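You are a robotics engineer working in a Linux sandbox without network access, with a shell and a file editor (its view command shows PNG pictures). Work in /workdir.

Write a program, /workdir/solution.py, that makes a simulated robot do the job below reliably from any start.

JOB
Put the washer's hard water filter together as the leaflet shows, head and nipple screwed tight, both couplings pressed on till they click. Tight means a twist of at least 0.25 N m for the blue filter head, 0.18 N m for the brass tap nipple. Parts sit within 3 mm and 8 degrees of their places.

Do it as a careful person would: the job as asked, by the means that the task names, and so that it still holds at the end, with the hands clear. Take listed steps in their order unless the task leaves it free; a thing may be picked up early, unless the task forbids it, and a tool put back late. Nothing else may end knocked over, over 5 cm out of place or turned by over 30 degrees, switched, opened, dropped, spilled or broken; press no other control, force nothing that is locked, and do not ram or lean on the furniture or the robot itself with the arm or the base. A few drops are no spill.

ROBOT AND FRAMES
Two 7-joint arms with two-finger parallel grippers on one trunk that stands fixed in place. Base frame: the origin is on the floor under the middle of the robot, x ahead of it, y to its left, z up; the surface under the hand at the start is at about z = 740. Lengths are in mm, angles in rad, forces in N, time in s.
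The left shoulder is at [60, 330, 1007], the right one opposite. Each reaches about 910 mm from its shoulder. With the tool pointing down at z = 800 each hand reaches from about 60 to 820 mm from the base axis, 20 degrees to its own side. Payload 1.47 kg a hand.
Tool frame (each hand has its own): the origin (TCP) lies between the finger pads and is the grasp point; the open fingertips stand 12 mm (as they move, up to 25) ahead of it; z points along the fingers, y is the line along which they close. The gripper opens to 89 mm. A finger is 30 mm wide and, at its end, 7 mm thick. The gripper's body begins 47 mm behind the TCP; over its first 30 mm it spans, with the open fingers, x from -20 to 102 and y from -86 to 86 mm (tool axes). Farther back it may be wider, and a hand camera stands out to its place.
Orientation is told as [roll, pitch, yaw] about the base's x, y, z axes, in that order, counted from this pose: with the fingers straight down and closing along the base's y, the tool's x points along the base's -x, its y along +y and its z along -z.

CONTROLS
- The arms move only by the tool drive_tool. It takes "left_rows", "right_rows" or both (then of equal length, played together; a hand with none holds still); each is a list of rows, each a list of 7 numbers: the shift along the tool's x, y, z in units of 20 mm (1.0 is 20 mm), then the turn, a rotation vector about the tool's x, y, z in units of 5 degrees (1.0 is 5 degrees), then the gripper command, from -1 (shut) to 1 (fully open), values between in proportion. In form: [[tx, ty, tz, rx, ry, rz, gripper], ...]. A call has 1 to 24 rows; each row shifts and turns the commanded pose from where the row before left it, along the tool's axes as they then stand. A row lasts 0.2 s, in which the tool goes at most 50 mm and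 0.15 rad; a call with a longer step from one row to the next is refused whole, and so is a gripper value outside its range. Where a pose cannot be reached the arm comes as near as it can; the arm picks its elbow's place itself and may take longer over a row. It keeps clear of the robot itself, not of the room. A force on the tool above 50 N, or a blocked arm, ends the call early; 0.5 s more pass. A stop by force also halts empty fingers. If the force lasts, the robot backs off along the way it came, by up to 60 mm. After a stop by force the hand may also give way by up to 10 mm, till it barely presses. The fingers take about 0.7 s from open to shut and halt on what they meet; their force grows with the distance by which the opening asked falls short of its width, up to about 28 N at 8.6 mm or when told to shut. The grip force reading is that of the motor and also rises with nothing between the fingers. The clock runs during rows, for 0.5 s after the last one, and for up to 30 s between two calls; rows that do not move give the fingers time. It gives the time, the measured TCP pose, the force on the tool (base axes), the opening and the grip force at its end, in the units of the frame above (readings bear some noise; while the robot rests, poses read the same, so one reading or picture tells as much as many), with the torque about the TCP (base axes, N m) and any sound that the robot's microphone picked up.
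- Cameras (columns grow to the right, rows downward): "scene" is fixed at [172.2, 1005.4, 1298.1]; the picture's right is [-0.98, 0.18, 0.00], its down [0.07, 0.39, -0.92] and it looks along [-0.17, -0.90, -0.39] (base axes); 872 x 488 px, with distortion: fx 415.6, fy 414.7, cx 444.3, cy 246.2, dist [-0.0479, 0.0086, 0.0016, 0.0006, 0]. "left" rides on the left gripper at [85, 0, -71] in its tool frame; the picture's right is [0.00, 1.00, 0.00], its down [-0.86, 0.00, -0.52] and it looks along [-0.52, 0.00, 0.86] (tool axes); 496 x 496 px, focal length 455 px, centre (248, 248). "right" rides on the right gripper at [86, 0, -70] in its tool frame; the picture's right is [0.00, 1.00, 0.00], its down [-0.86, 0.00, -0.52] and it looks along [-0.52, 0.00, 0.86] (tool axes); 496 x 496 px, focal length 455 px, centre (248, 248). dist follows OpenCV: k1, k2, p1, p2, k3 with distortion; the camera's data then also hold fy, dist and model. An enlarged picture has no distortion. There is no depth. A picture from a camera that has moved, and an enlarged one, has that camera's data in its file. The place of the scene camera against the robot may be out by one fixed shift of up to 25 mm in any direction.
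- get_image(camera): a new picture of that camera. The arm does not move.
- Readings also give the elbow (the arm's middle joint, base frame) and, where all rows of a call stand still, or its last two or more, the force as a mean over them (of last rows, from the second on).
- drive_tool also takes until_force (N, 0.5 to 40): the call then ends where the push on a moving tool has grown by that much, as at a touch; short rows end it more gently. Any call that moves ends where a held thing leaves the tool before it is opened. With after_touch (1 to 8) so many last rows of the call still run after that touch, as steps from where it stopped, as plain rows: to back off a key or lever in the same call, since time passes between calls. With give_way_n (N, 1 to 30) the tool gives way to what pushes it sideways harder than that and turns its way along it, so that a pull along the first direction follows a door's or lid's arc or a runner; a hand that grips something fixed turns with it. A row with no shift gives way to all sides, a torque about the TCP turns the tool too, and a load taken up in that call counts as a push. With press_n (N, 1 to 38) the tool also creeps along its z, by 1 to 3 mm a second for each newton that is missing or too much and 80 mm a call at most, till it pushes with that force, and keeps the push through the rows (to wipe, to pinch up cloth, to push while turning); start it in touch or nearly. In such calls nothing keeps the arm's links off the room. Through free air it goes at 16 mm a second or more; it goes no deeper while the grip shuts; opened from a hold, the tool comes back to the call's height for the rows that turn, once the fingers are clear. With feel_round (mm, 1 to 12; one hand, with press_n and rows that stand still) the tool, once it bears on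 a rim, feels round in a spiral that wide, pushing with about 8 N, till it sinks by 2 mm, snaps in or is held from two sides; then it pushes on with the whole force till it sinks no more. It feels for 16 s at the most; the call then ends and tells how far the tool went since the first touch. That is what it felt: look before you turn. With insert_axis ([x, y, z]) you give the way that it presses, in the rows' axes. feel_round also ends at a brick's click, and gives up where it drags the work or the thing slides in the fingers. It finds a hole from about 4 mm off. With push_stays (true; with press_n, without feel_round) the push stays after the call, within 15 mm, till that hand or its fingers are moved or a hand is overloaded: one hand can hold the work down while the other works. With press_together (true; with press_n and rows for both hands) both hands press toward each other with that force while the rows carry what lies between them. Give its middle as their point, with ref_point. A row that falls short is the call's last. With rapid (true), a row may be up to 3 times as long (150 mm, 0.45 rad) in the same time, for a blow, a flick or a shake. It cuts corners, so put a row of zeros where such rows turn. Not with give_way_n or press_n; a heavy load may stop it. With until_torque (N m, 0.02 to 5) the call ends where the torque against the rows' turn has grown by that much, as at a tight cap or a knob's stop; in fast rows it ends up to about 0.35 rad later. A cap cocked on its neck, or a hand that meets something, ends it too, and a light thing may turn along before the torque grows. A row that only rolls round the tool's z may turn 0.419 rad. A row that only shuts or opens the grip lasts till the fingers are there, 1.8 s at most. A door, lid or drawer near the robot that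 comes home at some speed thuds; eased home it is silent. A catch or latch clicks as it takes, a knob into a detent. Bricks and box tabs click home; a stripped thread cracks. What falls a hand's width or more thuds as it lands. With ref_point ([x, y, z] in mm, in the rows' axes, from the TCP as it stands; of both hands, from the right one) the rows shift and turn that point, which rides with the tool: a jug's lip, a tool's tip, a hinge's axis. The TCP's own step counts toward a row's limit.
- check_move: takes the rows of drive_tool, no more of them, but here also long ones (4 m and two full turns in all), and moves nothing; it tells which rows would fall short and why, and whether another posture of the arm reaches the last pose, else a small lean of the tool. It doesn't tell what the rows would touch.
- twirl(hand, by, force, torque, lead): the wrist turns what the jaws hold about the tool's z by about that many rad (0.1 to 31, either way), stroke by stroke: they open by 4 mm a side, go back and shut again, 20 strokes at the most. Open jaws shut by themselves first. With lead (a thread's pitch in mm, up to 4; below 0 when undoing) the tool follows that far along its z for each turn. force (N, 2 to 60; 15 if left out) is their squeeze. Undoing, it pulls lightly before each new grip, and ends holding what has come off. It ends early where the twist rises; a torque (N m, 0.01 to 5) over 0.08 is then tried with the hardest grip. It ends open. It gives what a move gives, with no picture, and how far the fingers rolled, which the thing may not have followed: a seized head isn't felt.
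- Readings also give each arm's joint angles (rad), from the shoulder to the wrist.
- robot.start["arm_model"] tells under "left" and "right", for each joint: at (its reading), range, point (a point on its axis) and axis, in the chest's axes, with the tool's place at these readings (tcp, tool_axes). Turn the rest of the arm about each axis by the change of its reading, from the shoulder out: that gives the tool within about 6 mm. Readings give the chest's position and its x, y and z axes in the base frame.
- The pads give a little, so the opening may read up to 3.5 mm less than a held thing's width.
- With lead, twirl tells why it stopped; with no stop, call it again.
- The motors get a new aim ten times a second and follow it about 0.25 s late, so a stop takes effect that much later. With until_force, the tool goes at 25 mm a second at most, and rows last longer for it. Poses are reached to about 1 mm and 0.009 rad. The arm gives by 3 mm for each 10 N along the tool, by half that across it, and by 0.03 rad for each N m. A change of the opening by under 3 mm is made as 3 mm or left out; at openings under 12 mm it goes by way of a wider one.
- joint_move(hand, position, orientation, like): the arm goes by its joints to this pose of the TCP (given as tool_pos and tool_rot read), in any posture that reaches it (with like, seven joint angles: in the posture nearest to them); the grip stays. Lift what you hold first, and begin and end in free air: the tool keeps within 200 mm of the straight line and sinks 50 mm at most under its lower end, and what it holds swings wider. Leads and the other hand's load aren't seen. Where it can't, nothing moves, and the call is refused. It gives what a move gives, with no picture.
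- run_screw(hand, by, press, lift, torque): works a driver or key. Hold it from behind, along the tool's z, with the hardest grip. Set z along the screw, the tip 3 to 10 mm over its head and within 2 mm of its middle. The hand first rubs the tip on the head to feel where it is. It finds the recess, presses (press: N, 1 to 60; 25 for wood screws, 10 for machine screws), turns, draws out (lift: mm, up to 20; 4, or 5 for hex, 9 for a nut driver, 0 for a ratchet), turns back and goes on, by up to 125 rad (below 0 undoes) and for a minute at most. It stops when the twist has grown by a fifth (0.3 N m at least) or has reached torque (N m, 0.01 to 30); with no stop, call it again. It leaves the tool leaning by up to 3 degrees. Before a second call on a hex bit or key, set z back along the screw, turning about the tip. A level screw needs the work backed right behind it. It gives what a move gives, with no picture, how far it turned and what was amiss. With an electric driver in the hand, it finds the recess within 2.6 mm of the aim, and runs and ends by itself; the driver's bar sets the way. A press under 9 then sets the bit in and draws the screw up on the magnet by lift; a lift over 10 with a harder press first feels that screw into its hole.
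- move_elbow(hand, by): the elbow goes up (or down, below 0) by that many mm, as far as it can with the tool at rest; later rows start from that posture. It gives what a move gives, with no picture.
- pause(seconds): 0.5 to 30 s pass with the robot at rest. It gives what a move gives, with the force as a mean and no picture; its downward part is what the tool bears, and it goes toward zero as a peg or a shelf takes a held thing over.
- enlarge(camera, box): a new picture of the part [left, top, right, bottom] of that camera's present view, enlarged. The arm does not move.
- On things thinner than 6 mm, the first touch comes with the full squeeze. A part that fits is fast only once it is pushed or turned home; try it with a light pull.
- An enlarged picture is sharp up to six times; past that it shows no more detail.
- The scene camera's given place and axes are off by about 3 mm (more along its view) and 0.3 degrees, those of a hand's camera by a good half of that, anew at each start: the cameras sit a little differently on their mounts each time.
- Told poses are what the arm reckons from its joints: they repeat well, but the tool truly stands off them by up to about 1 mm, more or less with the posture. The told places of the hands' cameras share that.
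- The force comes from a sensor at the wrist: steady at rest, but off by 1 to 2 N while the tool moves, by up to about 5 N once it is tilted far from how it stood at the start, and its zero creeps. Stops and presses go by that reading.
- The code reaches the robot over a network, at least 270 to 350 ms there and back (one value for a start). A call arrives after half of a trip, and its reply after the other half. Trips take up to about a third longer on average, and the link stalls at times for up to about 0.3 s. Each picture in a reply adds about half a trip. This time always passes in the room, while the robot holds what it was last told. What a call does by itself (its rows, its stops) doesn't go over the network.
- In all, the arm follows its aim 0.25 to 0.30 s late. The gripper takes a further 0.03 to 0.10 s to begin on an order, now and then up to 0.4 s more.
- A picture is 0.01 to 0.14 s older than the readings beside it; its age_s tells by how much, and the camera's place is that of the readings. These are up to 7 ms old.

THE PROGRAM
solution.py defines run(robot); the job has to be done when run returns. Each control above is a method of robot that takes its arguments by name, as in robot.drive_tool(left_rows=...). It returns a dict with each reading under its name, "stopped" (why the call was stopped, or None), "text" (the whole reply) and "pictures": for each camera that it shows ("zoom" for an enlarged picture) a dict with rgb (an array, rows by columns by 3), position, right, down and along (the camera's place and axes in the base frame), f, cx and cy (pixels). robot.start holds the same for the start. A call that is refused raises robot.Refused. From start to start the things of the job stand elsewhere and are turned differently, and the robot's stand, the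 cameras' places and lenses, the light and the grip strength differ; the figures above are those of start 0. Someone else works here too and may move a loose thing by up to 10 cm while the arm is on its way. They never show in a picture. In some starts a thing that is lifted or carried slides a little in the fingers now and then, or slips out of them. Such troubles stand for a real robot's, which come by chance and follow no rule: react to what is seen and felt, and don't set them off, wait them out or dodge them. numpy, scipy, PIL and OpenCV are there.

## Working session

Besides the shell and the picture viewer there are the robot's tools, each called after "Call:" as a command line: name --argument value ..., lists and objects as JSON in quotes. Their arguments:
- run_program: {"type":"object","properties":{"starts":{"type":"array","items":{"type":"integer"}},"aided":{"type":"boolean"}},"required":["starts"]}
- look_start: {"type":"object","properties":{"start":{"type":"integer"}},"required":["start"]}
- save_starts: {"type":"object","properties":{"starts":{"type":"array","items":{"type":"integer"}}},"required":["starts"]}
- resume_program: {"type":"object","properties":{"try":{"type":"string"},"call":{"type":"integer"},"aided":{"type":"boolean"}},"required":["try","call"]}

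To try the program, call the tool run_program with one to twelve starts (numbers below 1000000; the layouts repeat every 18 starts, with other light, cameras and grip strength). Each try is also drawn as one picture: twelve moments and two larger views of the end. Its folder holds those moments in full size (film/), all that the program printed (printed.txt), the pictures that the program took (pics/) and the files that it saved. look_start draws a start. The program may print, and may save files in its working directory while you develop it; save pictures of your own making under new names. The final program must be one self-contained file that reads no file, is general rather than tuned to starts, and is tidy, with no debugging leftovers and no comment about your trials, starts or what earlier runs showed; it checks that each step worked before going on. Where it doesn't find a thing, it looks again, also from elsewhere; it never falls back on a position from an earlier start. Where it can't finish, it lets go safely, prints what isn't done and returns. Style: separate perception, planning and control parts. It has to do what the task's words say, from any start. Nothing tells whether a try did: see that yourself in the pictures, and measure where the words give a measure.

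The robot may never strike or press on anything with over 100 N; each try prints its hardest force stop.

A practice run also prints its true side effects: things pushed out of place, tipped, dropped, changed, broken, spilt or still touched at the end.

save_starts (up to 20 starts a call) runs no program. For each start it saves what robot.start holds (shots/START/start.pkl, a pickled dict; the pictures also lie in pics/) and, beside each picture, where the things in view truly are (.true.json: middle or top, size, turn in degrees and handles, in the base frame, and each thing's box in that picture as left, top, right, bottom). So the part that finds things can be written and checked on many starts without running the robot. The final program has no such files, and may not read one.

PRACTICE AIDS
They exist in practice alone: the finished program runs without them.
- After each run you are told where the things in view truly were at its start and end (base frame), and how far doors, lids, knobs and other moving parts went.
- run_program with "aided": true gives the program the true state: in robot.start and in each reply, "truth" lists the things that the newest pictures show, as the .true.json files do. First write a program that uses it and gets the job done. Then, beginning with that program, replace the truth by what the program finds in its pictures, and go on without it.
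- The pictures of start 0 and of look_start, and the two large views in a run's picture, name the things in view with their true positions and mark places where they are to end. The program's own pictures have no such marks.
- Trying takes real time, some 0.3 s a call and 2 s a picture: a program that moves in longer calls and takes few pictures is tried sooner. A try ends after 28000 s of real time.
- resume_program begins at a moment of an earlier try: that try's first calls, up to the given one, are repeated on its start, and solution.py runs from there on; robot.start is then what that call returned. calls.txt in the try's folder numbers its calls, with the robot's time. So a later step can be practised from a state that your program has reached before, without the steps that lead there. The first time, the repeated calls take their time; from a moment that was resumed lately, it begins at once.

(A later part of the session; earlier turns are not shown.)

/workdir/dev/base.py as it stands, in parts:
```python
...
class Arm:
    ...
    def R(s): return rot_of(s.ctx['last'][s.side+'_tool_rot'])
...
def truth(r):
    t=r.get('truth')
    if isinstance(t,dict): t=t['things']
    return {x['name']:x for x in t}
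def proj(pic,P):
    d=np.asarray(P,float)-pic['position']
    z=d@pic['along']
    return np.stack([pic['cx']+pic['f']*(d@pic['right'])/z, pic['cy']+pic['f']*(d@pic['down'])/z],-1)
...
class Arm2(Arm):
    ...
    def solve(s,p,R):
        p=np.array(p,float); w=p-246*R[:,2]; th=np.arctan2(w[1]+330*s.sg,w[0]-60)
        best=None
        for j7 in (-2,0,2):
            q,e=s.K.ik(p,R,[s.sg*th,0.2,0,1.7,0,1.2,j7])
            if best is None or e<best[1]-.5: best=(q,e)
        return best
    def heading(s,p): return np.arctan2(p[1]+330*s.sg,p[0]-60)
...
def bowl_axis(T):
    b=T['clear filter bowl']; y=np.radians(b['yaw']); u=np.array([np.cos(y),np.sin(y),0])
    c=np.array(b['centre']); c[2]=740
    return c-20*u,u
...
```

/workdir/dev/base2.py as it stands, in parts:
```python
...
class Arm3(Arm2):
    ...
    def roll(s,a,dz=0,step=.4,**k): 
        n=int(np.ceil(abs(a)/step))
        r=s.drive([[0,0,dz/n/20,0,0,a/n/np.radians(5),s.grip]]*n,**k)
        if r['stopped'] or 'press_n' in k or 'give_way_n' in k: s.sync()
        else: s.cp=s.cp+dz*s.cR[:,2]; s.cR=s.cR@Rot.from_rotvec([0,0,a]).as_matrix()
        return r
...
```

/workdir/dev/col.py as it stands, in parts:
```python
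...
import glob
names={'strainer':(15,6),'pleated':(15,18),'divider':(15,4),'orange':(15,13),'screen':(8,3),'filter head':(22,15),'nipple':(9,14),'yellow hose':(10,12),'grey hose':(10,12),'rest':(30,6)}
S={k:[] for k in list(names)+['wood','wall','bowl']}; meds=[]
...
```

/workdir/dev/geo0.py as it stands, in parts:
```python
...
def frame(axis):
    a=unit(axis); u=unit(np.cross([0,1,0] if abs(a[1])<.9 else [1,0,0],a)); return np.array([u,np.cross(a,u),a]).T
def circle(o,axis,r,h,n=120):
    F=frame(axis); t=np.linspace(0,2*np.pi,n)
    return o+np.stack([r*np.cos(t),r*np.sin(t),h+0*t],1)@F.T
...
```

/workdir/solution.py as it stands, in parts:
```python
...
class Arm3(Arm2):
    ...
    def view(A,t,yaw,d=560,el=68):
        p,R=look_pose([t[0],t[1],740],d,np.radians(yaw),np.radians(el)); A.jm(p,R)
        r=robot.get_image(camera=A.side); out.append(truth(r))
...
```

View /tmp/a.png

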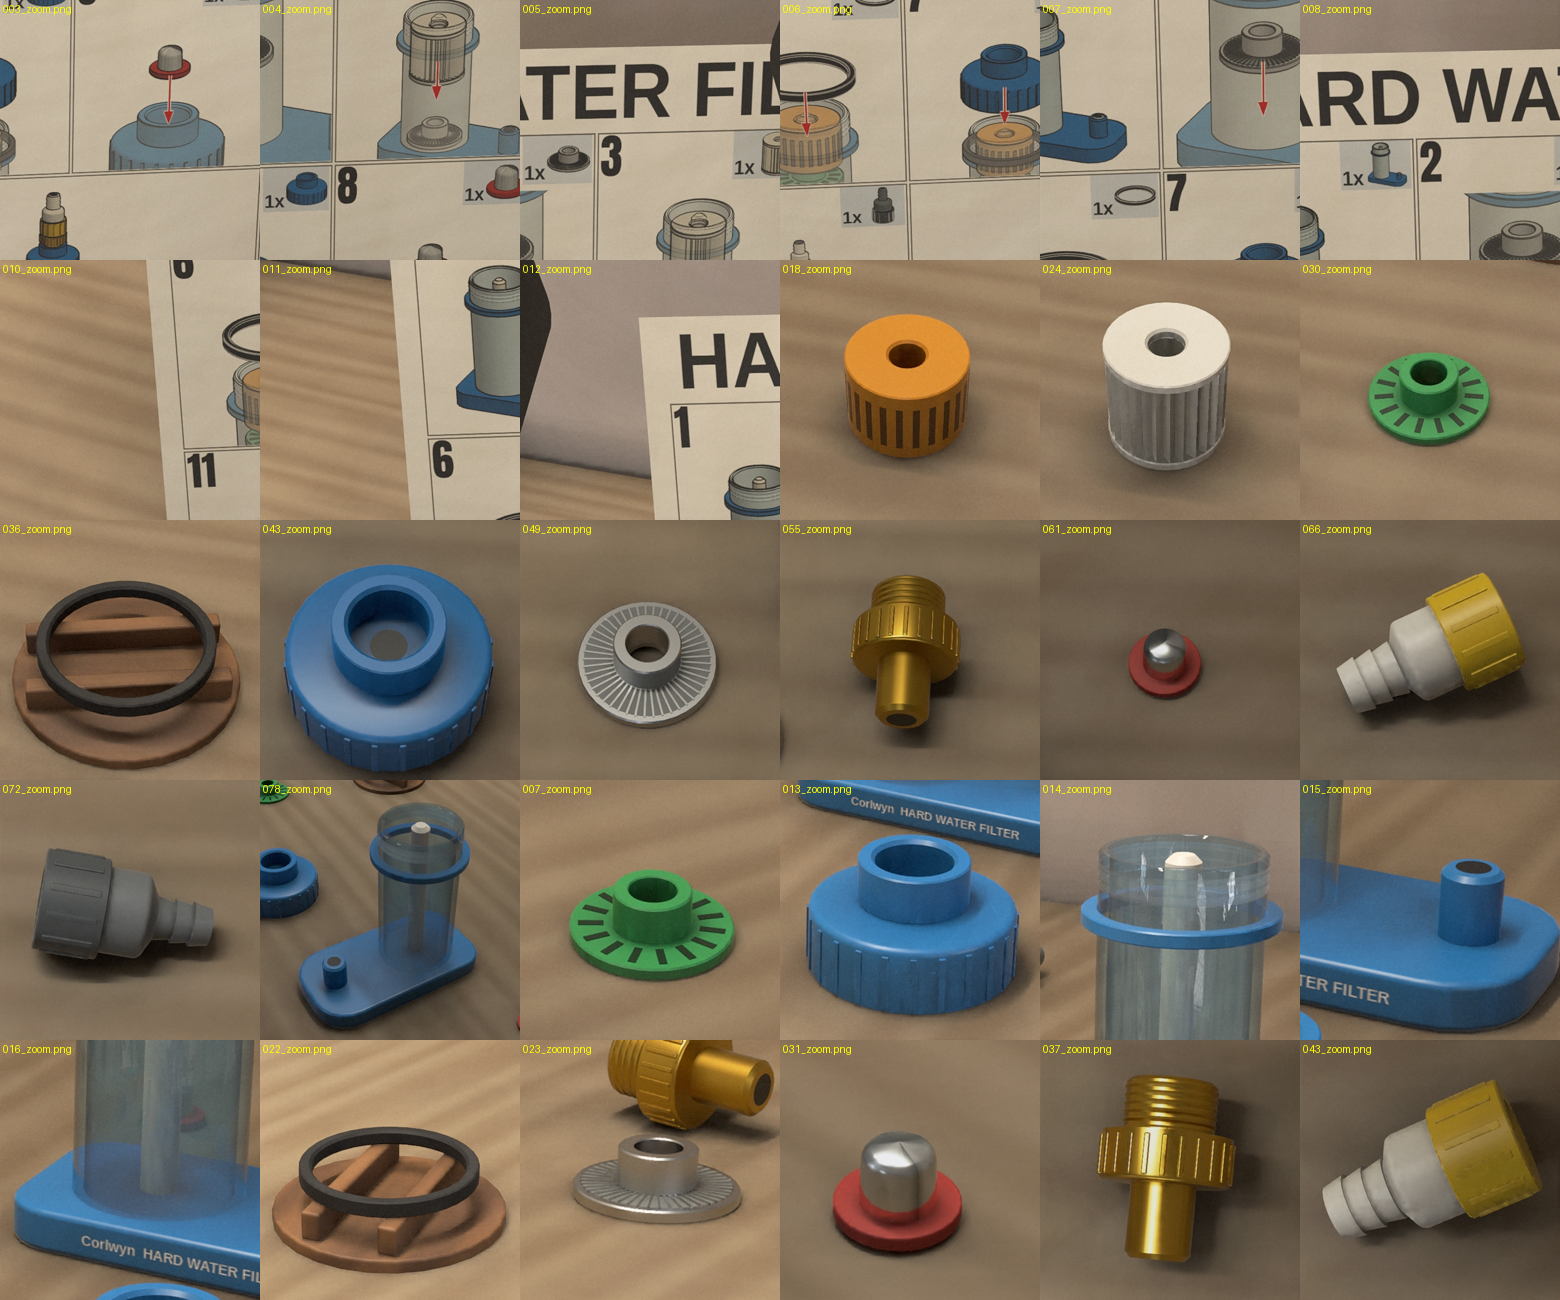

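```bash
mkdir -p /workdir/src; cd /workdir; cat > src/0_head.py <<'EOF'
"""Put the washer's hard water filter together, in the order of its leaflet.

Sections: geometry, the parts, perception, planning, control, the job.
Lengths are in mm and angles in rad; places are in the base frame unless said otherwise.
"""
from dataclasses import dataclass, field, replace
from functools import cached_property, lru_cache
from itertools import product

import cv2
import numpy as np
from scipy import ndimage
from scipy.optimize import least_squares
from scipy.spatial import Delaunay
from scipy.spatial.transform import Rotation

# =====================================================================================
# Geometry
# =====================================================================================

TABLE = 740.0
UP = np.array([0.0, 0.0, 1.0])
TOOL_DOWN = np.diag([-1.0, 1.0, -1.0])
DEG = np.pi / 180


class Trouble(Exception):
    """Something did not go as planned; the step may be tried again."""


def unit(v):
    v = np.asarray(v, float)
    return v / np.maximum(np.linalg.norm(v, axis=-1, keepdims=True), 1e-12)


def level(heading):
    """The level unit vector with this heading."""
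    return np.array([np.cos(heading), np.sin(heading), 0.0])


def heading_of(v):
    return float(np.arctan2(v[1], v[0]))


def wrap(angle):
    return (angle + np.pi) % (2 * np.pi) - np.pi


def at_height(point, z):
    return np.array([point[0], point[1], z], float)


def level_distance(a, b):
    return float(np.hypot(a[0] - b[0], a[1] - b[1]))


def turn(rotation_vector):
    return Rotation.from_rotvec(rotation_vector).as_matrix()


def turn_between(start, end):
    """The rotation vector, in base axes, that takes one orientation to another."""
    return Rotation.from_matrix(end @ start.T).as_rotvec()


def angle_between(a, b):
    return float(np.arccos(np.clip(unit(a) @ unit(b), -1, 1)))


@dataclass(frozen=True)
class Pose:
    """A place and an orientation, whose columns are the x, y and z axes."""

    p: np.ndarray
    R: np.ndarray

    def __matmul__(self, other):
        return Pose(self.p + self.R @ other.p, self.R @ other.R)

    def inverse(self):
        return Pose(-self.R.T @ self.p, self.R.T)

    def apply(self, points):
        return self.p + np.asarray(points, float) @ self.R.T

    def shifted(self, by):
        return Pose(self.p + by, self.R)

    def rolled(self, angle):
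        return Pose(self.p, self.R @ turn(angle * UP))

    @property
    def z(self):
        return self.R[:, 2]


def tilted(heading, tilt=0.0):
    """The orientation whose z axis leans by `tilt` from the vertical toward `heading`."""
    return turn(heading * UP) @ turn([0.0, tilt, 0.0])


def tool_axes(heading, lean=0.0, side=0.0):
    """A tool that points down with its camera toward `heading`.

    With `lean` the hand leans toward its camera, with `side` toward one of its fingers.
    """
    return tilted(heading, lean) @ turn([np.pi + side, 0.0, 0.0])


def finger_reach(opening):
    """How far the fingertips stand ahead of the TCP; they swing on parallel links."""
    return np.sqrt(55.0 ** 2 - (np.asarray(opening) / 2 - 9.04) ** 2) - 30.04


EOF
cat > src/1_parts.py <<'EOF'
# =====================================================================================
# The parts
# =====================================================================================

PAINTS = ("blue", "green", "red", "orange", "brass", "yellow", "white", "steel", "grey", "black", "wood")
BLUE, GREEN, RED, ORANGE, BRASS, YELLOW, WHITE, STEEL, GREY, BLACK, WOOD = range(len(PAINTS))
ANY = -1


@dataclass
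class Features:
    """What a shape shows to an eye: points on edges, on painted faces and just outside it."""

    edges: np.ndarray
    tangents: np.ndarray
    faces: np.ndarray
    paints: np.ndarray
    fringe: np.ndarray

    def moved(self, pose):
        return Features(pose.apply(self.edges), self.tangents @ pose.R.T,
                        pose.apply(self.faces), self.paints, pose.apply(self.fringe))

    def kept(self, test):
        edge, face = test(self.edges), test(self.faces)
        return Features(self.edges[edge], self.tangents[edge], self.faces[face], self.paints[face],
                        self.fringe[test(self.fringe)])

    @staticmethod
    def joined(pieces):
        return Features(*(np.concatenate(arrays) for arrays in zip(*(vars(p).values() for p in pieces))))


class Solid:
    """A solid of revolution about z.

    Its outline is a loop of (radius, height, paint): outward along the bottom, up the outside
    and back. The paint is that of the face which starts at that corner.
    """

    GRID = 0.1
    STEPS = np.concatenate([np.arange(0.5, 4, 0.5), np.arange(4, 64, 1.2)])

    def __init__(self, *outline):
        self.corners = np.array([corner[:2] for corner in outline], float)
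        self.paints = np.array([corner[2] for corner in outline])
        self.sides = np.roll(self.corners, -1, 0) - self.corners
        self.normals = unit(self.sides[:, ::-1] * [1, -1])
        self.radius, self.height = self.corners.max(0)
        self.filled = np.zeros((int(self.height / self.GRID) + 20, int(self.radius / self.GRID) + 20), np.uint8)
        cv2.fillPoly(self.filled, [np.round((self.corners + [0, 1]) / self.GRID).astype(np.int32)], 1)
        self.filled = cv2.erode(self.filled, np.ones((3, 3), np.uint8))

    def contains(self, points):
        rows = np.clip((points[..., 2] + 1) / self.GRID + 0.5, 0, self.filled.shape[0] - 1)
        columns = np.minimum(np.hypot(points[..., 0], points[..., 1]) / self.GRID + 0.5, self.filled.shape[1] - 1)
        return self.filled[rows.astype(int), columns.astype(int)] > 0

    def hides(self, points, eye, steps=STEPS):
        """Which points lie behind the solid; all in its own frame."""
        return self.contains(points[:, None] + unit(eye - points)[:, None] * steps[:, None]).any(1)

    def depth_below(self, axis):
        """How far the solid reaches below its origin when its axis points this way."""
        return float(np.max(self.corners[:, 0] * np.hypot(axis[0], axis[1]) - self.corners[:, 1] * axis[2]))

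    def features(self, pose, eye):
        sight = eye - pose.p
        across = unit(np.cross(pose.z, sight + 1e-6))
        facing = Pose(pose.p, np.column_stack([np.cross(across, pose.z), across, pose.z]))
        bearing = round(angle_between(sight, pose.z) / (2 * DEG))
        return self._seen_from(bearing, round(8 * np.log(np.linalg.norm(sight)))).moved(facing)

    @lru_cache(maxsize=4000)
    def _seen_from(self, bearing, remoteness):
        eye = np.exp(remoteness / 8) * np.array([np.sin(2 * DEG * bearing) + 1e-6, 0, np.cos(2 * DEG * bearing)])
        edges, tangents = self._edges(eye)
        faces, paints = self._faces(eye)
        middle = UP * self.height / 2
        outward = unit(np.cross(tangents, eye - edges))
        outward *= np.sign(np.sum(outward * (edges - middle), 1))[:, None]
        fringe = (edges + 3 * outward)[::2]
        fringe = fringe[~self.hides(fringe, eye, np.arange(-60, 60, 1.0))]
        return Features(edges, tangents, faces, paints, fringe).kept(lambda points: ~self.hides(points, eye))

    def _facing(self, side, radius, height, angles, eye):
        return self.normals[side, 0] * (eye[0] * np.cos(angles) - radius) + self.normals[side, 1] * (eye[2] - height)

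    @staticmethod
    def _around(radius, height, angles):
        return np.stack(np.broadcast_arrays(radius * np.cos(angles), radius * np.sin(angles), height), -1)

    def _edges(self, eye, spacing=1.3):
        points, tangents = [], []
        for i, (radius, height) in enumerate(self.corners):
            if radius > 1:
                angles = np.linspace(0, 2 * np.pi, int(2 * np.pi * radius / spacing), endpoint=False)
                before, after = (self._facing(side, radius, height, angles, eye) > 0 for side in (i - 1, i))
                sharp = self.normals[i - 1] @ self.normals[i] < 0.8 or self.paints[i - 1] != self.paints[i]
                angles = angles[(before ^ after) | (before & after & sharp)]
                points.append(self._around(radius, height, angles))
                tangents.append(self._around(1.0, 0.0, angles + np.pi / 2))
            (outward, upward), length = self.normals[i], np.linalg.norm(self.sides[i])
            if outward > 0.1 and length > 1.5:
                cosine = (outward * radius - upward * (eye[2] - height)) / (outward * eye[0])
                for angle in (np.arccos(cosine), -np.arccos(cosine)) if abs(cosine) < 1 else ():
                    along = self.corners[i] + np.arange(spacing / 2, length, spacing)[:, None] * unit(self.sides[i])
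                    points.append(self._around(along[:, 0], along[:, 1], angle))
                    tangents.append(self._around(*unit(self.sides[i]), np.full(len(along), angle)))
        return np.concatenate(points), np.concatenate(tangents)

    def _faces(self, eye, count=900):
        areas = (self.corners[:, 0] + self.sides[:, 0] / 2) * np.linalg.norm(self.sides, axis=1)
        chance = np.random.default_rng(0)
        side = chance.choice(len(areas), count, p=areas / areas.sum())
        radius, height = (self.corners[side] + chance.uniform(0.1, 0.9, (count, 1)) * self.sides[side]).T
        angles = chance.uniform(0, 2 * np.pi, count)
        seen = self._facing(side, radius, height, angles, eye) > chance.random(count) * np.linalg.norm(eye)
        seen &= self.paints[side] != ANY
        return self._around(radius, height, angles)[seen], self.paints[side][seen]


def bossed_disc(paint):
    return Solid((5.6, 0, paint), (19, 0, paint), (19, 2.8, paint), (9, 2.8, paint), (9, 12, paint), (5.6, 12, ANY))


def cartridge(height, paint, side):
    return Solid((6.2, 0, paint), (18.5, 0, side), (18.5, height, paint), (6.2, height, ANY),
                 (5.5, height - 1, ANY), (5.5, 1, ANY))


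def coupling(collar, body):
    return Solid((7.6, 0, collar), (13.2, 0, collar), (13.2, 17, collar), (11.1, 17, body), (11.1, 27, body),
                 (6.3, 31, body), (6.6, 36, body), (5.9, 46, body), (4, 46, ANY), (4, 18, ANY), (7.6, 18, ANY))


@dataclass(frozen=True, eq=False)
class Part:
    """A loose part. Its origin is the middle of its bottom face, as it is to be fitted."""

    name: str
    shape: Solid
    key_paint: int
    width: float  # between the fingers when it is taken upright
    tips: float  # height of the fingertips over its origin in that grip
    seat: float  # height of its origin over the table when it is home
    leans: tuple = ()  # tilts at which it can lie on its side
    girth: tuple = (0.0, 0.0)  # height and width of the place to take it by when it lies
    reversible: bool = False


STRAINER = Part("steel strainer", bossed_disc(STEEL), STEEL, 18.0, 4.5, 12.0)
WHITE_CARTRIDGE = Part("white cartridge", cartridge(36, WHITE, STEEL), WHITE, 37.0, 24.0, 24.0,
                       (90 * DEG,), (18.0, 37.0), True)
DIVIDER = Part("green divider", bossed_disc(GREEN), GREEN, 18.0, 4.5, 60.0)
ORANGE_CARTRIDGE = Part("orange cartridge", cartridge(26, ORANGE, ORANGE), ORANGE, 37.0, 15.0, 72.0,
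                        (90 * DEG,), (13.0, 37.0), True)
RING = Part("sealing ring", Solid((23.8, 0, BLACK), (27.5, 0, BLACK), (27.5, 5, BLACK), (23.8, 5, BLACK)),
            BLACK, 8.8, 0.3, 86.0, reversible=True)
HEAD = Part("filter head", Solid((23.5, 0, BLUE), (27.5, 0, BLUE), (27.5, 18.4, BLUE), (25.8, 20, BLUE),
                                 (14.6, 20, BLUE), (14.6, 31, BLUE), (11.2, 31, BLUE), (10.5, 30, BLUE),
                                 (10.5, 20, ANY), (0, 20, ANY), (0, 14, ANY), (23.5, 14, BLUE)),
            BLUE, 55.0, 5.0, 91.0, (90 * DEG,), (9.0, 55.0))
WASHER = Part("screen washer", Solid((0, 0, RED), (9.9, 0, RED), (9.9, 2.9, RED), (5.7, 2.9, ANY), (5.7, 11, ANY),
                                     (4.6, 13, ANY), (2.5, 14, ANY), (0, 14, ANY)),
              RED, 11.4, 5.5, 110.5, (112 * DEG,), (1.5, 19.8))
NIPPLE = Part("tap nipple", Solid((4, 0, BRASS), (9.9, 0, BRASS), (9.9, 11, BRASS), (14, 11, BRASS),
                                  (14, 21.6, BRASS), (7, 21.6, BRASS), (7, 36.8, BRASS), (5.8, 38, BRASS),
                                  (4, 38, ANY)),
              BRASS, 28.0, 12.5, 113.0, (92 * DEG, 114 * DEG, 70 * DEG), (11.0, 28.0))
YELLOW_COUPLING = Part("yellow coupling", coupling(YELLOW, WHITE), YELLOW, 13.0, 31.0, 135.0,
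                       (100 * DEG,), (10.0, 26.4))
GREY_COUPLING = Part("grey coupling", coupling(GREY, GREY), GREY, 13.0, 31.0, 12.0, (100 * DEG,), (10.0, 26.4))
PARTS = (STRAINER, WHITE_CARTRIDGE, DIVIDER, ORANGE_CARTRIDGE, RING, HEAD, WASHER, NIPPLE,
         YELLOW_COUPLING, GREY_COUPLING)

REST_HEIGHT, REST_RADIUS = 13.0, 36.0
BASE_HEIGHT, BASE_HALF_WIDTH, BASE_BACK, BASE_FRONT = 12.0, 29.0, -34.0, 74.0
SPIGOT_PLACE, SPIGOT_TOP = 56.0, 28.0
FLANGE_TOP, NECK_TOP, NECK_WIDTH = 86.0, 102.0, 46.0
SPIGOT = Solid((0, 0, ANY), (7, 0, BLUE), (7, 14.8, BLUE), (5.8, 16, BLUE), (4, 16, ANY), (0, 16, ANY))
FLANGE = Solid((23, 0, BLUE), (27.5, 0, BLUE), (27.5, 3, BLUE), (23, 3, ANY))
TUBE = Solid((0, 0, ANY), (23, 0, ANY), (23, 72, ANY), (0, 72, ANY))


class BowlShape:
    """The bowl: its origin is under the tube's axis and its x axis points to the spigot."""

    radius, height = 27.5, NECK_TOP

    def __init__(self):
        angles = np.linspace(0, np.pi / 2, 14)
        corners = [(BASE_FRONT, 1, 20.0), (BASE_BACK, 1, 14.0), (BASE_BACK, -1, 14.0), (BASE_FRONT, -1, 20.0)]
        loop = np.concatenate([
            np.array([x - np.sign(x) * r, y * (BASE_HALF_WIDTH - r), 0]) + Solid._around(r, 0.0, angles + i * np.pi / 2)
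            for i, (x, y, r) in enumerate(corners)])
        loop = np.vstack([loop, loop[:1]])
        lengths = np.concatenate([[0], np.cumsum(np.linalg.norm(np.diff(loop, axis=0), axis=1))])
        self.rim = np.column_stack([np.interp(np.arange(0, lengths[-1], 1.6), lengths, c) for c in loop.T])
        self.along = unit(np.roll(self.rim, -1, 0) - np.roll(self.rim, 1, 0))
        self.deck = np.array([(x, y, BASE_HEIGHT) for x in np.arange(-26, 66, 5.0) for y in np.arange(-22.5, 23, 5)])

    def features(self, pose, eye):
        eye = pose.inverse().apply(eye)
        outward = np.cross(self.along, UP)
        near = np.sum(outward * (eye - self.rim), 1) > 0
        outline = self.rim + np.where(near, 0.5, BASE_HEIGHT - 0.5)[:, None] * UP
        base = Features(outline, self.along, self.deck, np.full(len(self.deck), BLUE), (outline + 4 * outward)[::2])
        foot = UP * BASE_HEIGHT
        spigot = SPIGOT.features(Pose(foot + [SPIGOT_PLACE, 0, 0], np.eye(3)), eye)
        low = Features.joined([base, replace(spigot, fringe=spigot.fringe[:0])])
        low = low.kept(lambda points: ~TUBE.hides(points - foot, eye - foot, np.arange(0, 150, 3.0)))
        flange = FLANGE.features(Pose(UP * (FLANGE_TOP - FLANGE.height), np.eye(3)), eye)
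        return Features.joined([low, replace(flange, fringe=flange.fringe[:0])]).moved(pose)


BOWL = Part("filter bowl", BowlShape(), BLUE, NECK_WIDTH, 91.5, 0.0)


@dataclass(frozen=True)
class Thing:
    """A part where it is believed to be; `match` tells how well a picture bore that out."""

    part: Part
    pose: Pose
    match: float = 0.0

    @property
    def middle(self):
        return self.pose.p + self.pose.z * self.part.shape.height / 2

    @property
    def tilt(self):
        return angle_between(self.pose.z, UP)


EOF
cat > src/2_perception.py <<'EOF'
# =====================================================================================
# Perception
# =====================================================================================

WOOD_COLOUR = np.array([180.0, 160.0, 131.0])
EDGE_BINS = 8
GOOD_MATCH = 0.5


def ramp(value, zero, one):
    return np.clip((value - zero) / (one - zero), 0, 1)


def band(value, low, high, soft):
    return ramp(value, low - soft, low) * ramp(value, high + soft, high)


def paint_maps(rgb):
    """How much each pixel looks like each paint, in a picture balanced on the table's wood."""
    hue, chroma, light = cv2.split(cv2.cvtColor(rgb / np.float32(WOOD_COLOUR[0]), cv2.COLOR_RGB2HSV))
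    hue = (hue + 60) % 360 - 60
    neutral = ramp(chroma, 0.21, 0.13)
    bright = ramp(light, 1.15, 1.3) * ramp(chroma, 0.25, 0.35)
    vivid = np.maximum(ramp(chroma, 0.38, 0.52), bright)
    maps = {
        BLUE: band(hue, 190, 225, 20) * ramp(chroma, 0.08, 0.22),
        GREEN: band(hue, 100, 160, 25) * ramp(chroma, 0.08, 0.2),
        RED: band(hue, -15, 9, 8) * ramp(chroma, 0.25, 0.42),
        ORANGE: band(hue, 20, 40, 8) * vivid + 0.8 * band(hue, 48, 52, 8) * bright,
        BRASS: band(hue, 35, 56, 7) * vivid,
        YELLOW: band(hue, 45, 62, 6) * vivid * ramp(light, 0.45, 0.75),
        WHITE: neutral * ramp(light, 0.7, 1.15),
        STEEL: np.maximum(neutral, ramp(chroma, 0.4, 0.3) * ramp(light, 0.7, 0.45) * 0.7),
        GREY: ramp(chroma, 0.24, 0.14) * band(light, 0.3, 0.8, 0.3),
        BLACK: ramp(light, 0.7, 0.4) * ramp(chroma, 0.42, 0.28),
        WOOD: band(hue, 28, 48, 8) * band(chroma, 0.23, 0.36, 0.07) * band(light, 0.45, 1.4, 0.15),
    }
    return np.clip([maps[paint] for paint in range(len(PAINTS))], 0, 1).astype(np.float32)


def finger_boxes(opening):
    """The corners of boxes round the fingers and their links, in the tool frame."""
    tip, inner = finger_reach(opening), opening / 2
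    spans = [((-15.5, 15.5), (inner, inner + 7.5), (tip + 0.5, tip - 12)),
             ((-15.5, 15.5), (inner, inner + 14.5), (tip - 10.5, tip - 38)),
             ((-12, 12), (inner + 3, inner + 45), (tip - 30, -60))]
    return [np.array(list(product(*span))) * [1, side, 1] for span in spans for side in (1, -1)]


class Lens:
    """What has been learnt about one hand's camera: its colour cast and how it truly sits."""

    def __init__(self, picture, tool):
        axes = np.column_stack([picture["right"], picture["down"], picture["along"]])
        self.mount = tool.inverse() @ Pose(np.array(picture["position"], float), Rotation.from_matrix(axes).as_matrix())
        self.focal, self.size = picture["f"], picture["rgb"].shape[0]
        self.centre = np.array([picture["cx"], picture["cy"]])
        self.cast = np.ones(3)
        self.error = np.zeros(6)
        self.calibrated = False

    @staticmethod
    def corrected(camera, error):
        return camera @ Pose(error[:3], turn(error[3:]))

    def box_round(self, tool, point, radius):
        """The part of the camera's view that shows a ball round this point."""
        seen = (tool @ self.mount).inverse().apply(point)
        half = np.clip(self.focal * radius / seen[2], self.size / 12, self.size / 2)
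        x, y = np.clip(self.centre + self.focal * seen[:2] / seen[2], half, self.size - half)
        return [float(v) for v in (x - half, y - half, x + half, y + half)]


class View:
    """One picture of a hand's camera, made ready for matching shapes near `focus`."""

    MARGIN = 90

    def __init__(self, picture, lens, tool, opening, focus):
        self.told = tool @ lens.mount
        self.camera = lens.corrected(self.told, lens.error)
        self.eye = self.camera.p
        self.focal, self.centre = picture["f"], np.array([picture["cx"], picture["cy"]]) - 0.5
        self.scale = self.focal / np.linalg.norm(focus - self.eye)
        self.raw = np.asarray(picture["rgb"], np.float32)[..., :3]
        self.clear = np.ones(self.raw.shape[:2], np.uint8)
        for box in finger_boxes(opening):
            self.cover(tool.apply(box))
        self.rgb = self._balanced(self.raw * lens.cast.astype(np.float32))
        self.shrink = min(1.0, 1.4 / self.scale)

    def _balanced(self, rgb):
        sample = rgb[::4, ::4]
        hue, chroma, light = cv2.split(cv2.cvtColor(sample, cv2.COLOR_RGB2HSV))
        wood = (self.clear[::4, ::4] > 0) & (hue > 25) & (hue < 50) & (chroma > 0.2) & (chroma < 0.4) & (light > 40)
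        return rgb * np.float32(WOOD_COLOUR[0] / (np.percentile(light[wood], 60) if wood.mean() > 0.05 else 130))

    def project(self, points):
        seen = (points - self.eye) @ self.camera.R
        return self.centre + self.focal * seen[..., :2] / np.maximum(seen[..., 2:], 1.0)

    def on_level(self, pixels, z):
        flat = (np.asarray(pixels, float) - self.centre) / self.focal
        rays = np.concatenate([flat, np.ones(flat.shape[:-1] + (1,))], -1) @ self.camera.R.T
        return self.eye + rays * (z - self.eye[2]) / np.minimum(rays[..., 2:], -0.05)

    def cover(self, points):
        """Leave out the region in which these points lie."""
        cv2.fillConvexPoly(self.clear, cv2.convexHull(np.round(self.project(points)).astype(np.int32)), 0)

    def shows(self, points):
        pixels = np.round(self.project(points)).astype(int)
        inside = ((pixels >= 2) & (pixels < len(self.clear) - 2)).all(-1)
        pixels = pixels * inside[..., None]
        return inside & (self.clear[pixels[..., 1], pixels[..., 0]] > 0)

    def _shrunk(self, image):
        return cv2.resize(image, None, fx=self.shrink, fy=self.shrink, interpolation=cv2.INTER_AREA)

    def small(self, points):
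        """Where points fall in the reduced maps."""
        return (self.project(points) + 0.5) * self.shrink - 0.5

    @cached_property
    def tone(self):
        return cv2.GaussianBlur(np.sqrt(self.rgb), (0, 0), 1.0)

    @cached_property
    def paints(self):
        return paint_maps(cv2.GaussianBlur(self._shrunk(self.rgb), (0, 0), 0.6))

    @cached_property
    def clear_small(self):
        return self._shrunk(self.clear.astype(np.float32)) > 0.9

    @cached_property
    def evidence(self):
        """Maps of paints and of edges in each direction, framed by a margin that tells nothing."""
        tone = cv2.GaussianBlur(np.sqrt(self._shrunk(self.rgb)), (0, 0), 0.7)
        gx, gy = (cv2.Sobel(tone, cv2.CV_32F, *order) / 8 for order in ((1, 0), (0, 1)))
        slopes = [np.linalg.norm(gx * np.cos(a) + gy * np.sin(a), axis=2) for a in np.arange(EDGE_BINS) * np.pi / EDGE_BINS]
        whole = np.sqrt((gx ** 2 + gy ** 2).sum(2))
        edges = [cv2.GaussianBlur((slope ** 2 / (whole ** 2 + 0.12)) ** 2, (0, 0), 0.6) for slope in slopes]
        maps = np.where(self.clear_small, np.concatenate([self.paints, edges]), 0.25).astype(np.float32)
        return np.pad(maps, ((0, 0), (self.MARGIN,) * 2, (self.MARGIN,) * 2), constant_values=0.25)

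    def edge_normals(self, features):
        pixels = self.project(features.edges)
        return pixels, unit(self.project(features.edges + 0.1 * features.tangents) - pixels)[:, ::-1] * [1, -1]

    def nearest_edges(self, pixels, normals, reach):
        """Distance along each normal to the clearest edge within reach, and its contrast."""
        steps = np.arange(-np.ceil(reach) - 1.5, np.ceil(reach) + 1.6, 0.5)
        line = (pixels[:, None] + normals[:, None] * steps[:, None]).astype(np.float32)
        tones = cv2.remap(self.tone, line[..., 0], line[..., 1], cv2.INTER_LINEAR, borderMode=cv2.BORDER_REPLICATE)
        contrast, steps = np.linalg.norm(tones[:, 4:] - tones[:, :-4], axis=2), steps[2:-2]
        left, middle, right = contrast[:, :-2], contrast[:, 1:-1], contrast[:, 2:]
        peaks = middle * ((middle >= left) & (middle > right))
        row, best = np.arange(len(pixels)), np.argmax(peaks * np.exp(-(steps[1:-1] / reach) ** 2), 1)
        left, middle, right = left[row, best], middle[row, best], right[row, best]
        offset = np.clip(0.25 * (right - left) / np.maximum(2 * middle - left - right, 1e-6), -0.25, 0.25)
        return steps[1:-1][best] + offset, peaks[row, best]


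def match_shifts(view, thing, shifts):
    """How well the thing, moved by each of the shifts, explains the picture (0 to 1)."""
    features = thing.part.shape.features(thing.pose, view.eye)
    if not len(features.faces) or not len(features.edges):
        return np.zeros(len(shifts))
    maps = view.evidence
    size = maps.shape[1]
    moves = np.round(view.small(thing.middle + shifts) - view.small(thing.middle)).astype(int)

    def mean_at(points, layers):
        pixels = np.round(view.small(points)).astype(int) + view.MARGIN
        places = np.clip(pixels + moves[:, None], 0, size - 1)
        return maps.ravel()[(layers * size + places[..., 1]) * size + places[..., 0]].mean(1)

    normals = view.edge_normals(features)[1]
    directions = np.round(np.arctan2(normals[:, 1], normals[:, 0]) * EDGE_BINS / np.pi).astype(int) % EDGE_BINS
    thin = slice(None, None, 1 + len(normals) // 150)
    outline = mean_at(features.edges[thin], len(PAINTS) + directions[thin])
    paint = mean_at(features.faces, features.paints)
    apart = 1 - mean_at(features.fringe, thing.part.key_paint) if len(features.fringe) else 1.0
    return np.sqrt(outline * paint * apart)


def best_match(view, guesses, reach, step=1.5, axes=np.eye(3)[:2]):
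    """The best of the guesses, each tried at all shifts along the axes within reach."""
    offsets = np.arange(-round(reach / step), round(reach / step) + 1) * step
    shifts = np.array(list(product(offsets, repeat=len(axes)))) @ axes
    best = replace(guesses[0], match=0.0)
    for guess in guesses:
        scores = match_shifts(view, guess, shifts)
        if scores.max() > best.match:
            best = Thing(guess.part, guess.pose.shifted(shifts[scores.argmax()]), float(scores.max()))
    return best


def refine(view, thing, freedom, axes=np.eye(3)):
    """Fit the thing's edges to the picture.

    `freedom` gives the expected error of three shifts along `axes` and three turns about them.
    """
    change = np.zeros(6)
    middle, pose = thing.middle, thing.pose
    for reach in (2.5, 1.8, 1.2, 0.8, 0.6, 0.5):
        features = thing.part.shape.features(pose, view.eye).kept(view.shows)
        if len(features.edges) < 20:
            return replace(thing, match=0.0)
        pixels, normals = view.edge_normals(features)
        distances, contrast = view.nearest_edges(pixels, normals, max(1.5, reach * view.scale))
        motions = list(axes.T) + [np.cross(axis, features.edges - middle) for axis in axes.T]
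        slopes = np.column_stack([np.sum((view.project(features.edges + 1e-3 * m) - pixels) * normals, 1) * 1e3
                                  for m in motions])
        spread, step = max(0.7, 0.25 * reach * view.scale), np.zeros(6)
        prior = 1 / np.maximum(freedom, 1e-5) ** 2
        for _ in range(4):
            weights = 0.1 * np.minimum(contrast / 0.8, 1) ** 2 / (spread ** 2 + (distances - slopes @ step) ** 2)
            step = np.linalg.solve(slopes.T * weights @ slopes + np.diag(prior),
                                   slopes.T @ (weights * distances) - prior * change)
        change += step
        rotation = turn(axes @ change[3:])
        pose = Pose(middle + axes @ change[:3] + rotation @ (thing.pose.p - middle), rotation @ thing.pose.R)
    fitted = Thing(thing.part, pose)
    return replace(fitted, match=float(match_shifts(view, fitted, np.zeros((1, 3)))[0]))


def resting(part, place, heading, tilt, floor=TABLE):
    """The part at rest on a level floor, with its middle over this place."""
    axes = tilted(heading, tilt)
    if part is BOWL:
        return Thing(part, Pose(at_height(place, floor), axes))
    origin = place - axes[:, 2] * part.shape.height / 2
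    return Thing(part, Pose(at_height(origin, floor + part.shape.depth_below(axes[:, 2])), axes))


def ways_to_rest(part, view, spot):
    """All the ways in which the part could rest so as to show its key paint at this pixel."""
    headings = np.arange(0, 360, 15) * DEG
    if part is BOWL:
        centre = view.on_level(spot, TABLE + BASE_HEIGHT)
        return [resting(part, centre - 25 * level(h), h, 0.0) for h in headings]
    floors = (TABLE + REST_HEIGHT, TABLE) if part is RING else (TABLE,)
    ways = [(0.0, tilt, floor) for tilt in ((0.0,) if part.reversible else (0.0, np.pi)) for floor in floors]
    ways += [(h, tilt, TABLE) for tilt in part.leans for h in (headings[:12] if part.reversible else headings)]
    guesses = []
    for way in ways:
        guess = resting(part, np.zeros(3), *way)
        guesses.append(resting(part, view.on_level(spot, guess.middle[2]), *way))
    return guesses


def settle(view, thing):
    """Refine a thing that rests on the table, or on something level."""
    if thing.part is BOWL:
        return refine(view, thing, np.array([5, 5, 0, 0, 0, 0.2]))
    if abs(thing.pose.z[2]) > 0.99:
        return refine(view, thing, np.array([5, 5, 0, 0, 0, 0]))
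    return refine(view, thing, np.array([5, 5, 0.3, 0, 0.05, 0.2]), tilted(heading_of(thing.pose.z)))


def likely_spots(view, part, allowed, count):
    """Pixels round which the part's key paint stands out from its surroundings."""
    paint = view.paints[part.key_paint] * view.clear_small
    size = view.scale * view.shrink * (38 if part is BOWL else part.shape.radius)
    inside, around = (cv2.GaussianBlur(paint, (0, 0), k * size) for k in ((0.8, 2.0) if part is RING else (0.55, 1.6)))
    response = inside - 0.8 * around
    rows, columns = np.nonzero((response == ndimage.maximum_filter(response, int(size) | 1)) & (response > 0.025))
    spots = (np.column_stack([columns, rows]) + 0.5) / view.shrink - 0.5
    spots = spots[np.argsort(-response[rows, columns])]
    return [spot for spot in spots if allowed(view.on_level(spot, TABLE + 10))][:count]


def detect(view, part, allowed, count=3):
    """Places where the picture seems to show the part, the likeliest first."""
    found = []
    for spot in likely_spots(view, part, allowed, count):
        reach = 30 if part is BOWL else 14
        rough = [best_match(view, [guess], reach, reach / 6) for guess in ways_to_rest(part, view, spot)]
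        rough = sorted(rough, key=lambda thing: -thing.match)[:3]
        found += [max((settle(view, best_match(view, [thing], reach / 6, 0.8)) for thing in rough
                       if thing.match > 0.6 * rough[0].match), key=lambda thing: thing.match, default=rough[0])]
    return sorted(found, key=lambda thing: -thing.match)


EOF
cat > dev/pt.py <<'EOF'
import json,glob,time,sys
from PIL import Image
for f in ('0_head','1_parts','2_perception'): exec(compile(open(f'/workdir/src/{f}.py').read(),f,'exec'))
np.set_printoptions(precision=2,suppress=True,linewidth=180)
def load(path):
    d=json.load(open(path.replace('.png','.json')))
    d={k:(np.array(v,float) if isinstance(v,list) else v) for k,v in d.items()}
    d['rgb']=np.array(Image.open(path).convert('RGB')); return d
_a=np.array([-.518,0,.855]); _a/=np.linalg.norm(_a); _r=np.array([0,1.,0])
MOUNT=Pose(np.array([85.,0,-71]),np.column_stack([_r,np.cross(_a,_r),_a]))
def mkview(path,focus=None,opening=89,lens=None,cast=True):
    p=load(path); cam=Pose(p['position'],Rotation.from_matrix(np.column_stack([p['right'],p['down'],p['along']])).as_matrix())
    tool=cam@MOUNT.inverse(); L=lens or Lens(p,tool)
    if focus is None: focus=cam.p+cam.z*(750-cam.p[2])/cam.z[2]
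    v=View(p,L,tool,opening,focus)
    if cast and lens is None:
        g=np.stack(np.meshgrid(np.arange(450,660,6.),np.arange(-420,200,6.),740.),-1).reshape(-1,3); g=g[v.shows(g)]
        if len(g)>100:
            uv=np.round(v.project(g)).astype(int); med=np.median(v.raw[uv[:,1],uv[:,0]],0); c=WOOD_COLOUR/med; L.cast=c/c[1]; v=View(p,L,tool,opening,focus)
    return v
TN={'steel strainer':STRAINER,'white pleated cartridge':WHITE_CARTRIDGE,'green divider':DIVIDER,'orange descaler cartridge':ORANGE_CARTRIDGE,'black sealing ring':RING,'blue filter head':HEAD,'red screen washer':WASHER,'brass tap nipple':NIPPLE,'yellow hose coupling':YELLOW_COUPLING,'grey hose coupling':GREY_COUPLING,'clear filter bowl':BOWL}
def centre(t): return t.middle+(20*t.pose.R[:,0] if t.part is BOWL else 0)
def overlay(v,things,k=1):
    im=cv2.resize(np.clip(v.rgb*.9,0,255).astype(np.uint8),None,fx=k,fy=k,interpolation=cv2.INTER_CUBIC)
    for t in things:
        f=t.part.shape.features(t.pose,v.eye)
        for p in (v.project(f.edges)+.5)*k-.5: cv2.circle(im,(int(round(p[0])),int(round(p[1]))),0,(255,0,255),-1)
    return im
EOF
cat > dev/t1.py <<'EOF'
exec(open('/workdir/dev/pt.py').read())
good={p:[] for p in TN.values()}; bad={p:[] for p in TN.values()}; miss=[]; t0=time.time(); n=0
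for d in sorted(glob.glob('runs/016_*'))[:int(sys.argv[1])]:
    T={}
    for t in json.load(open(d+'/truth.json')): T.update(t)
    for f in sorted(glob.glob(d+'/pics/*.png'))[3:]:
        v=mkview(f); n+=1
        for name,part in TN.items():
            if name not in T: continue
            c=np.array(T[name]['centre']); ok=False
            for t in detect(v,part,lambda p:230<p[0]<790 and -530<p[1]<300):
                e=np.linalg.norm((centre(t)-c)[:2])
                if e<7 and abs(np.degrees(t.tilt)-T[name]['tilt'])<12: good[part].append(t.match); ok=True
                else: bad[part].append((round(t.match,2),f[9:],round(e),round(np.degrees(t.tilt))))
            r=part.shape.radius+5
            if not ok and v.shows(c+np.array([[r,r,0],[r,-r,0],[-r,r,0],[-r,-r,0]])).all(): miss.append((part.name,f[9:]))
print('time/view',(time.time()-t0)/n)
for p in good: print(p.name,len(good[p]),np.percentile(good[p],[0,10,50,90]),sorted(bad[p])[::-1][:3])
print(miss)
EOF
python3 dev/t1.py 12
```

```text
time/view 3.4308737764755883
steel strainer 17 [0.45 0.55 0.76 0.84] [(0.89, 'start28/pics/006_right.png', 289, 180), (0.89, 'start28/pics/002_left.png', 4, 180), (0.89, 'start25/pics/006_right.png', 1, 180)]
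white cartridge 24 [0.62 0.75 0.8  0.86] [(0.7, 'start20/pics/002_left.png', 384, 92), (0.69, 'start29/pics/002_left.png', 251, 95), (0.68, 'start27/pics/011_right.png', 339, 88)]
green divider 21 [0.62 0.76 0.8  0.81] [(0.85, 'start27/pics/011_right.png', 1, 180), (0.83, 'start29/pics/006_right.png', 1, 180), (0.81, 'start26/pics/006_right.png', 11, 180)]
orange cartridge 23 [0.36 0.54 0.88 0.9 ] [(0.6, 'start22/pics/006_right.png', 259, 88), (0.58, 'start30/pics/008_right.png', 270, 93), (0.58, 'start27/pics/002_left.png', 277, 91)]
sealing ring 2 [0.67 0.67 0.67 0.68] [(0.69, 'start18/pics/010_right.png', 7, 0), (0.68, 'start18/pics/006_right.png', 10, 0), (0.45, 'start27/pics/011_right.png', 495, 0)]
filter head 33 [0.46 0.59 0.84 0.86] [(0.55, 'start24/pics/002_left.png', 316, 90), (0.53, 'start27/pics/002_left.png', 162, 87), (0.51, 'start25/pics/010_right.png', 157, 89)]
screen washer 32 [0.52 0.67 0.72 0.79] [(0.44, 'start27/pics/002_left.png', 167, 113), (0.31, 'start24/pics/011_right.png', 101, 112), (0.29, 'start30/pics/002_left.png', 538, 112)]
tap nipple 32 [0.54 0.55 0.68 0.75] [(0.67, 'start30/pics/008_right.png', 338, 180), (0.66, 'start23/pics/003_left.png', 132, 116), (0.66, 'start22/pics/006_right.png', 378, 180)]
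yellow coupling 35 [0.27 0.49 0.76 0.81] [(0.39, 'start27/pics/002_left.png', 430, 98), (0.38, 'start26/pics/006_right.png', 98, 180), (0.37, 'start29/pics/006_right.png', 108, 180)]
grey coupling 33 [0.37 0.58 0.63 0.68] [(0.56, 'start19/pics/006_right.png', 178, 100), (0.55, 'start18/pics/008_right.png', 338, 99), (0.54, 'start30/pics/006_right.png', 418, 99)]
filter bowl 31 [0.46 0.67 0.79 0.84] [(0.51, 'start29/pics/008_right.png', 258, 0), (0.5, 'start28/pics/006_right.png', 357, 0), (0.5, 'start27/pics/006_right.png', 246, 0)]
[('sealing ring', 'start18/pics/002_left.png'), ('steel strainer', 'start18/pics/006_right.png'), ('sealing ring', 'start18/pics/006_right.png'), ('sealing ring', 'start18/pics/010_right.png'), ('sealing ring', 'start19/pics/002_left.png'), ('sealing ring', 'start19/pics/006_right.png'), ('sealing ring', 'start20/pics/002_left.png'), ('steel strainer', 'start20/pics/006_right.png'), ('sealing ring', 'start22/pics/002_left.png'), ('steel strainer', 'start22/pics/006_right.png'), ('sealing ring', 'start22/pics/006_right.png'), ('sealing ring', 'start23/pics/003_left.png'), ('sealing ring', 'start23/pics/006_right.png'), ('sealing ring', 'start24/pics/002_left.png'), ('steel strainer', 'start24/pics/006_right.png'), ('orange cartridge', 'start24/pics/006_right.png'), ('sealing ring', 'start24/pics/006_right.png'), ('green divider', 'start25/pics/002_left.png'), ('sealing ring', 'start25/pics/002_left.png'), ('steel strainer', 'start25/pics/006_right.png'), ('green divider', 'start25/pics/006_right.png'), ('sealing ring', 'start25/pics/006_right.png'), ('steel strainer', 'start25/pics/008_right.png'), ('steel strainer', 'start26/pics/002_left.png'), ('sealing ring', 'start26/pics/002_left.png'), ('green divider', 'start26/pics/006_right.png'), ('green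 divider', 'start26/pics/010_right.png'), ('steel strainer', 'start27/pics/002_left.png'), ('sealing ring', 'start27/pics/002_left.png'), ('steel strainer', 'start27/pics/006_right.png'), ('green divider', 'start27/pics/011_right.png'), ('steel strainer', 'start28/pics/002_left.png'), ('sealing ring', 'start28/pics/002_left.png'), ('sealing ring', 'start28/pics/006_right.png'), ('green divider', 'start29/pics/006_right.png'), ('sealing ring', 'start29/pics/006_right.png'), ('sealing ring', 'start30/pics/002_left.png'), ('green divider', 'start30/pics/006_right.png'), ('sealing ring', 'start30/pics/006_right.png')]
```

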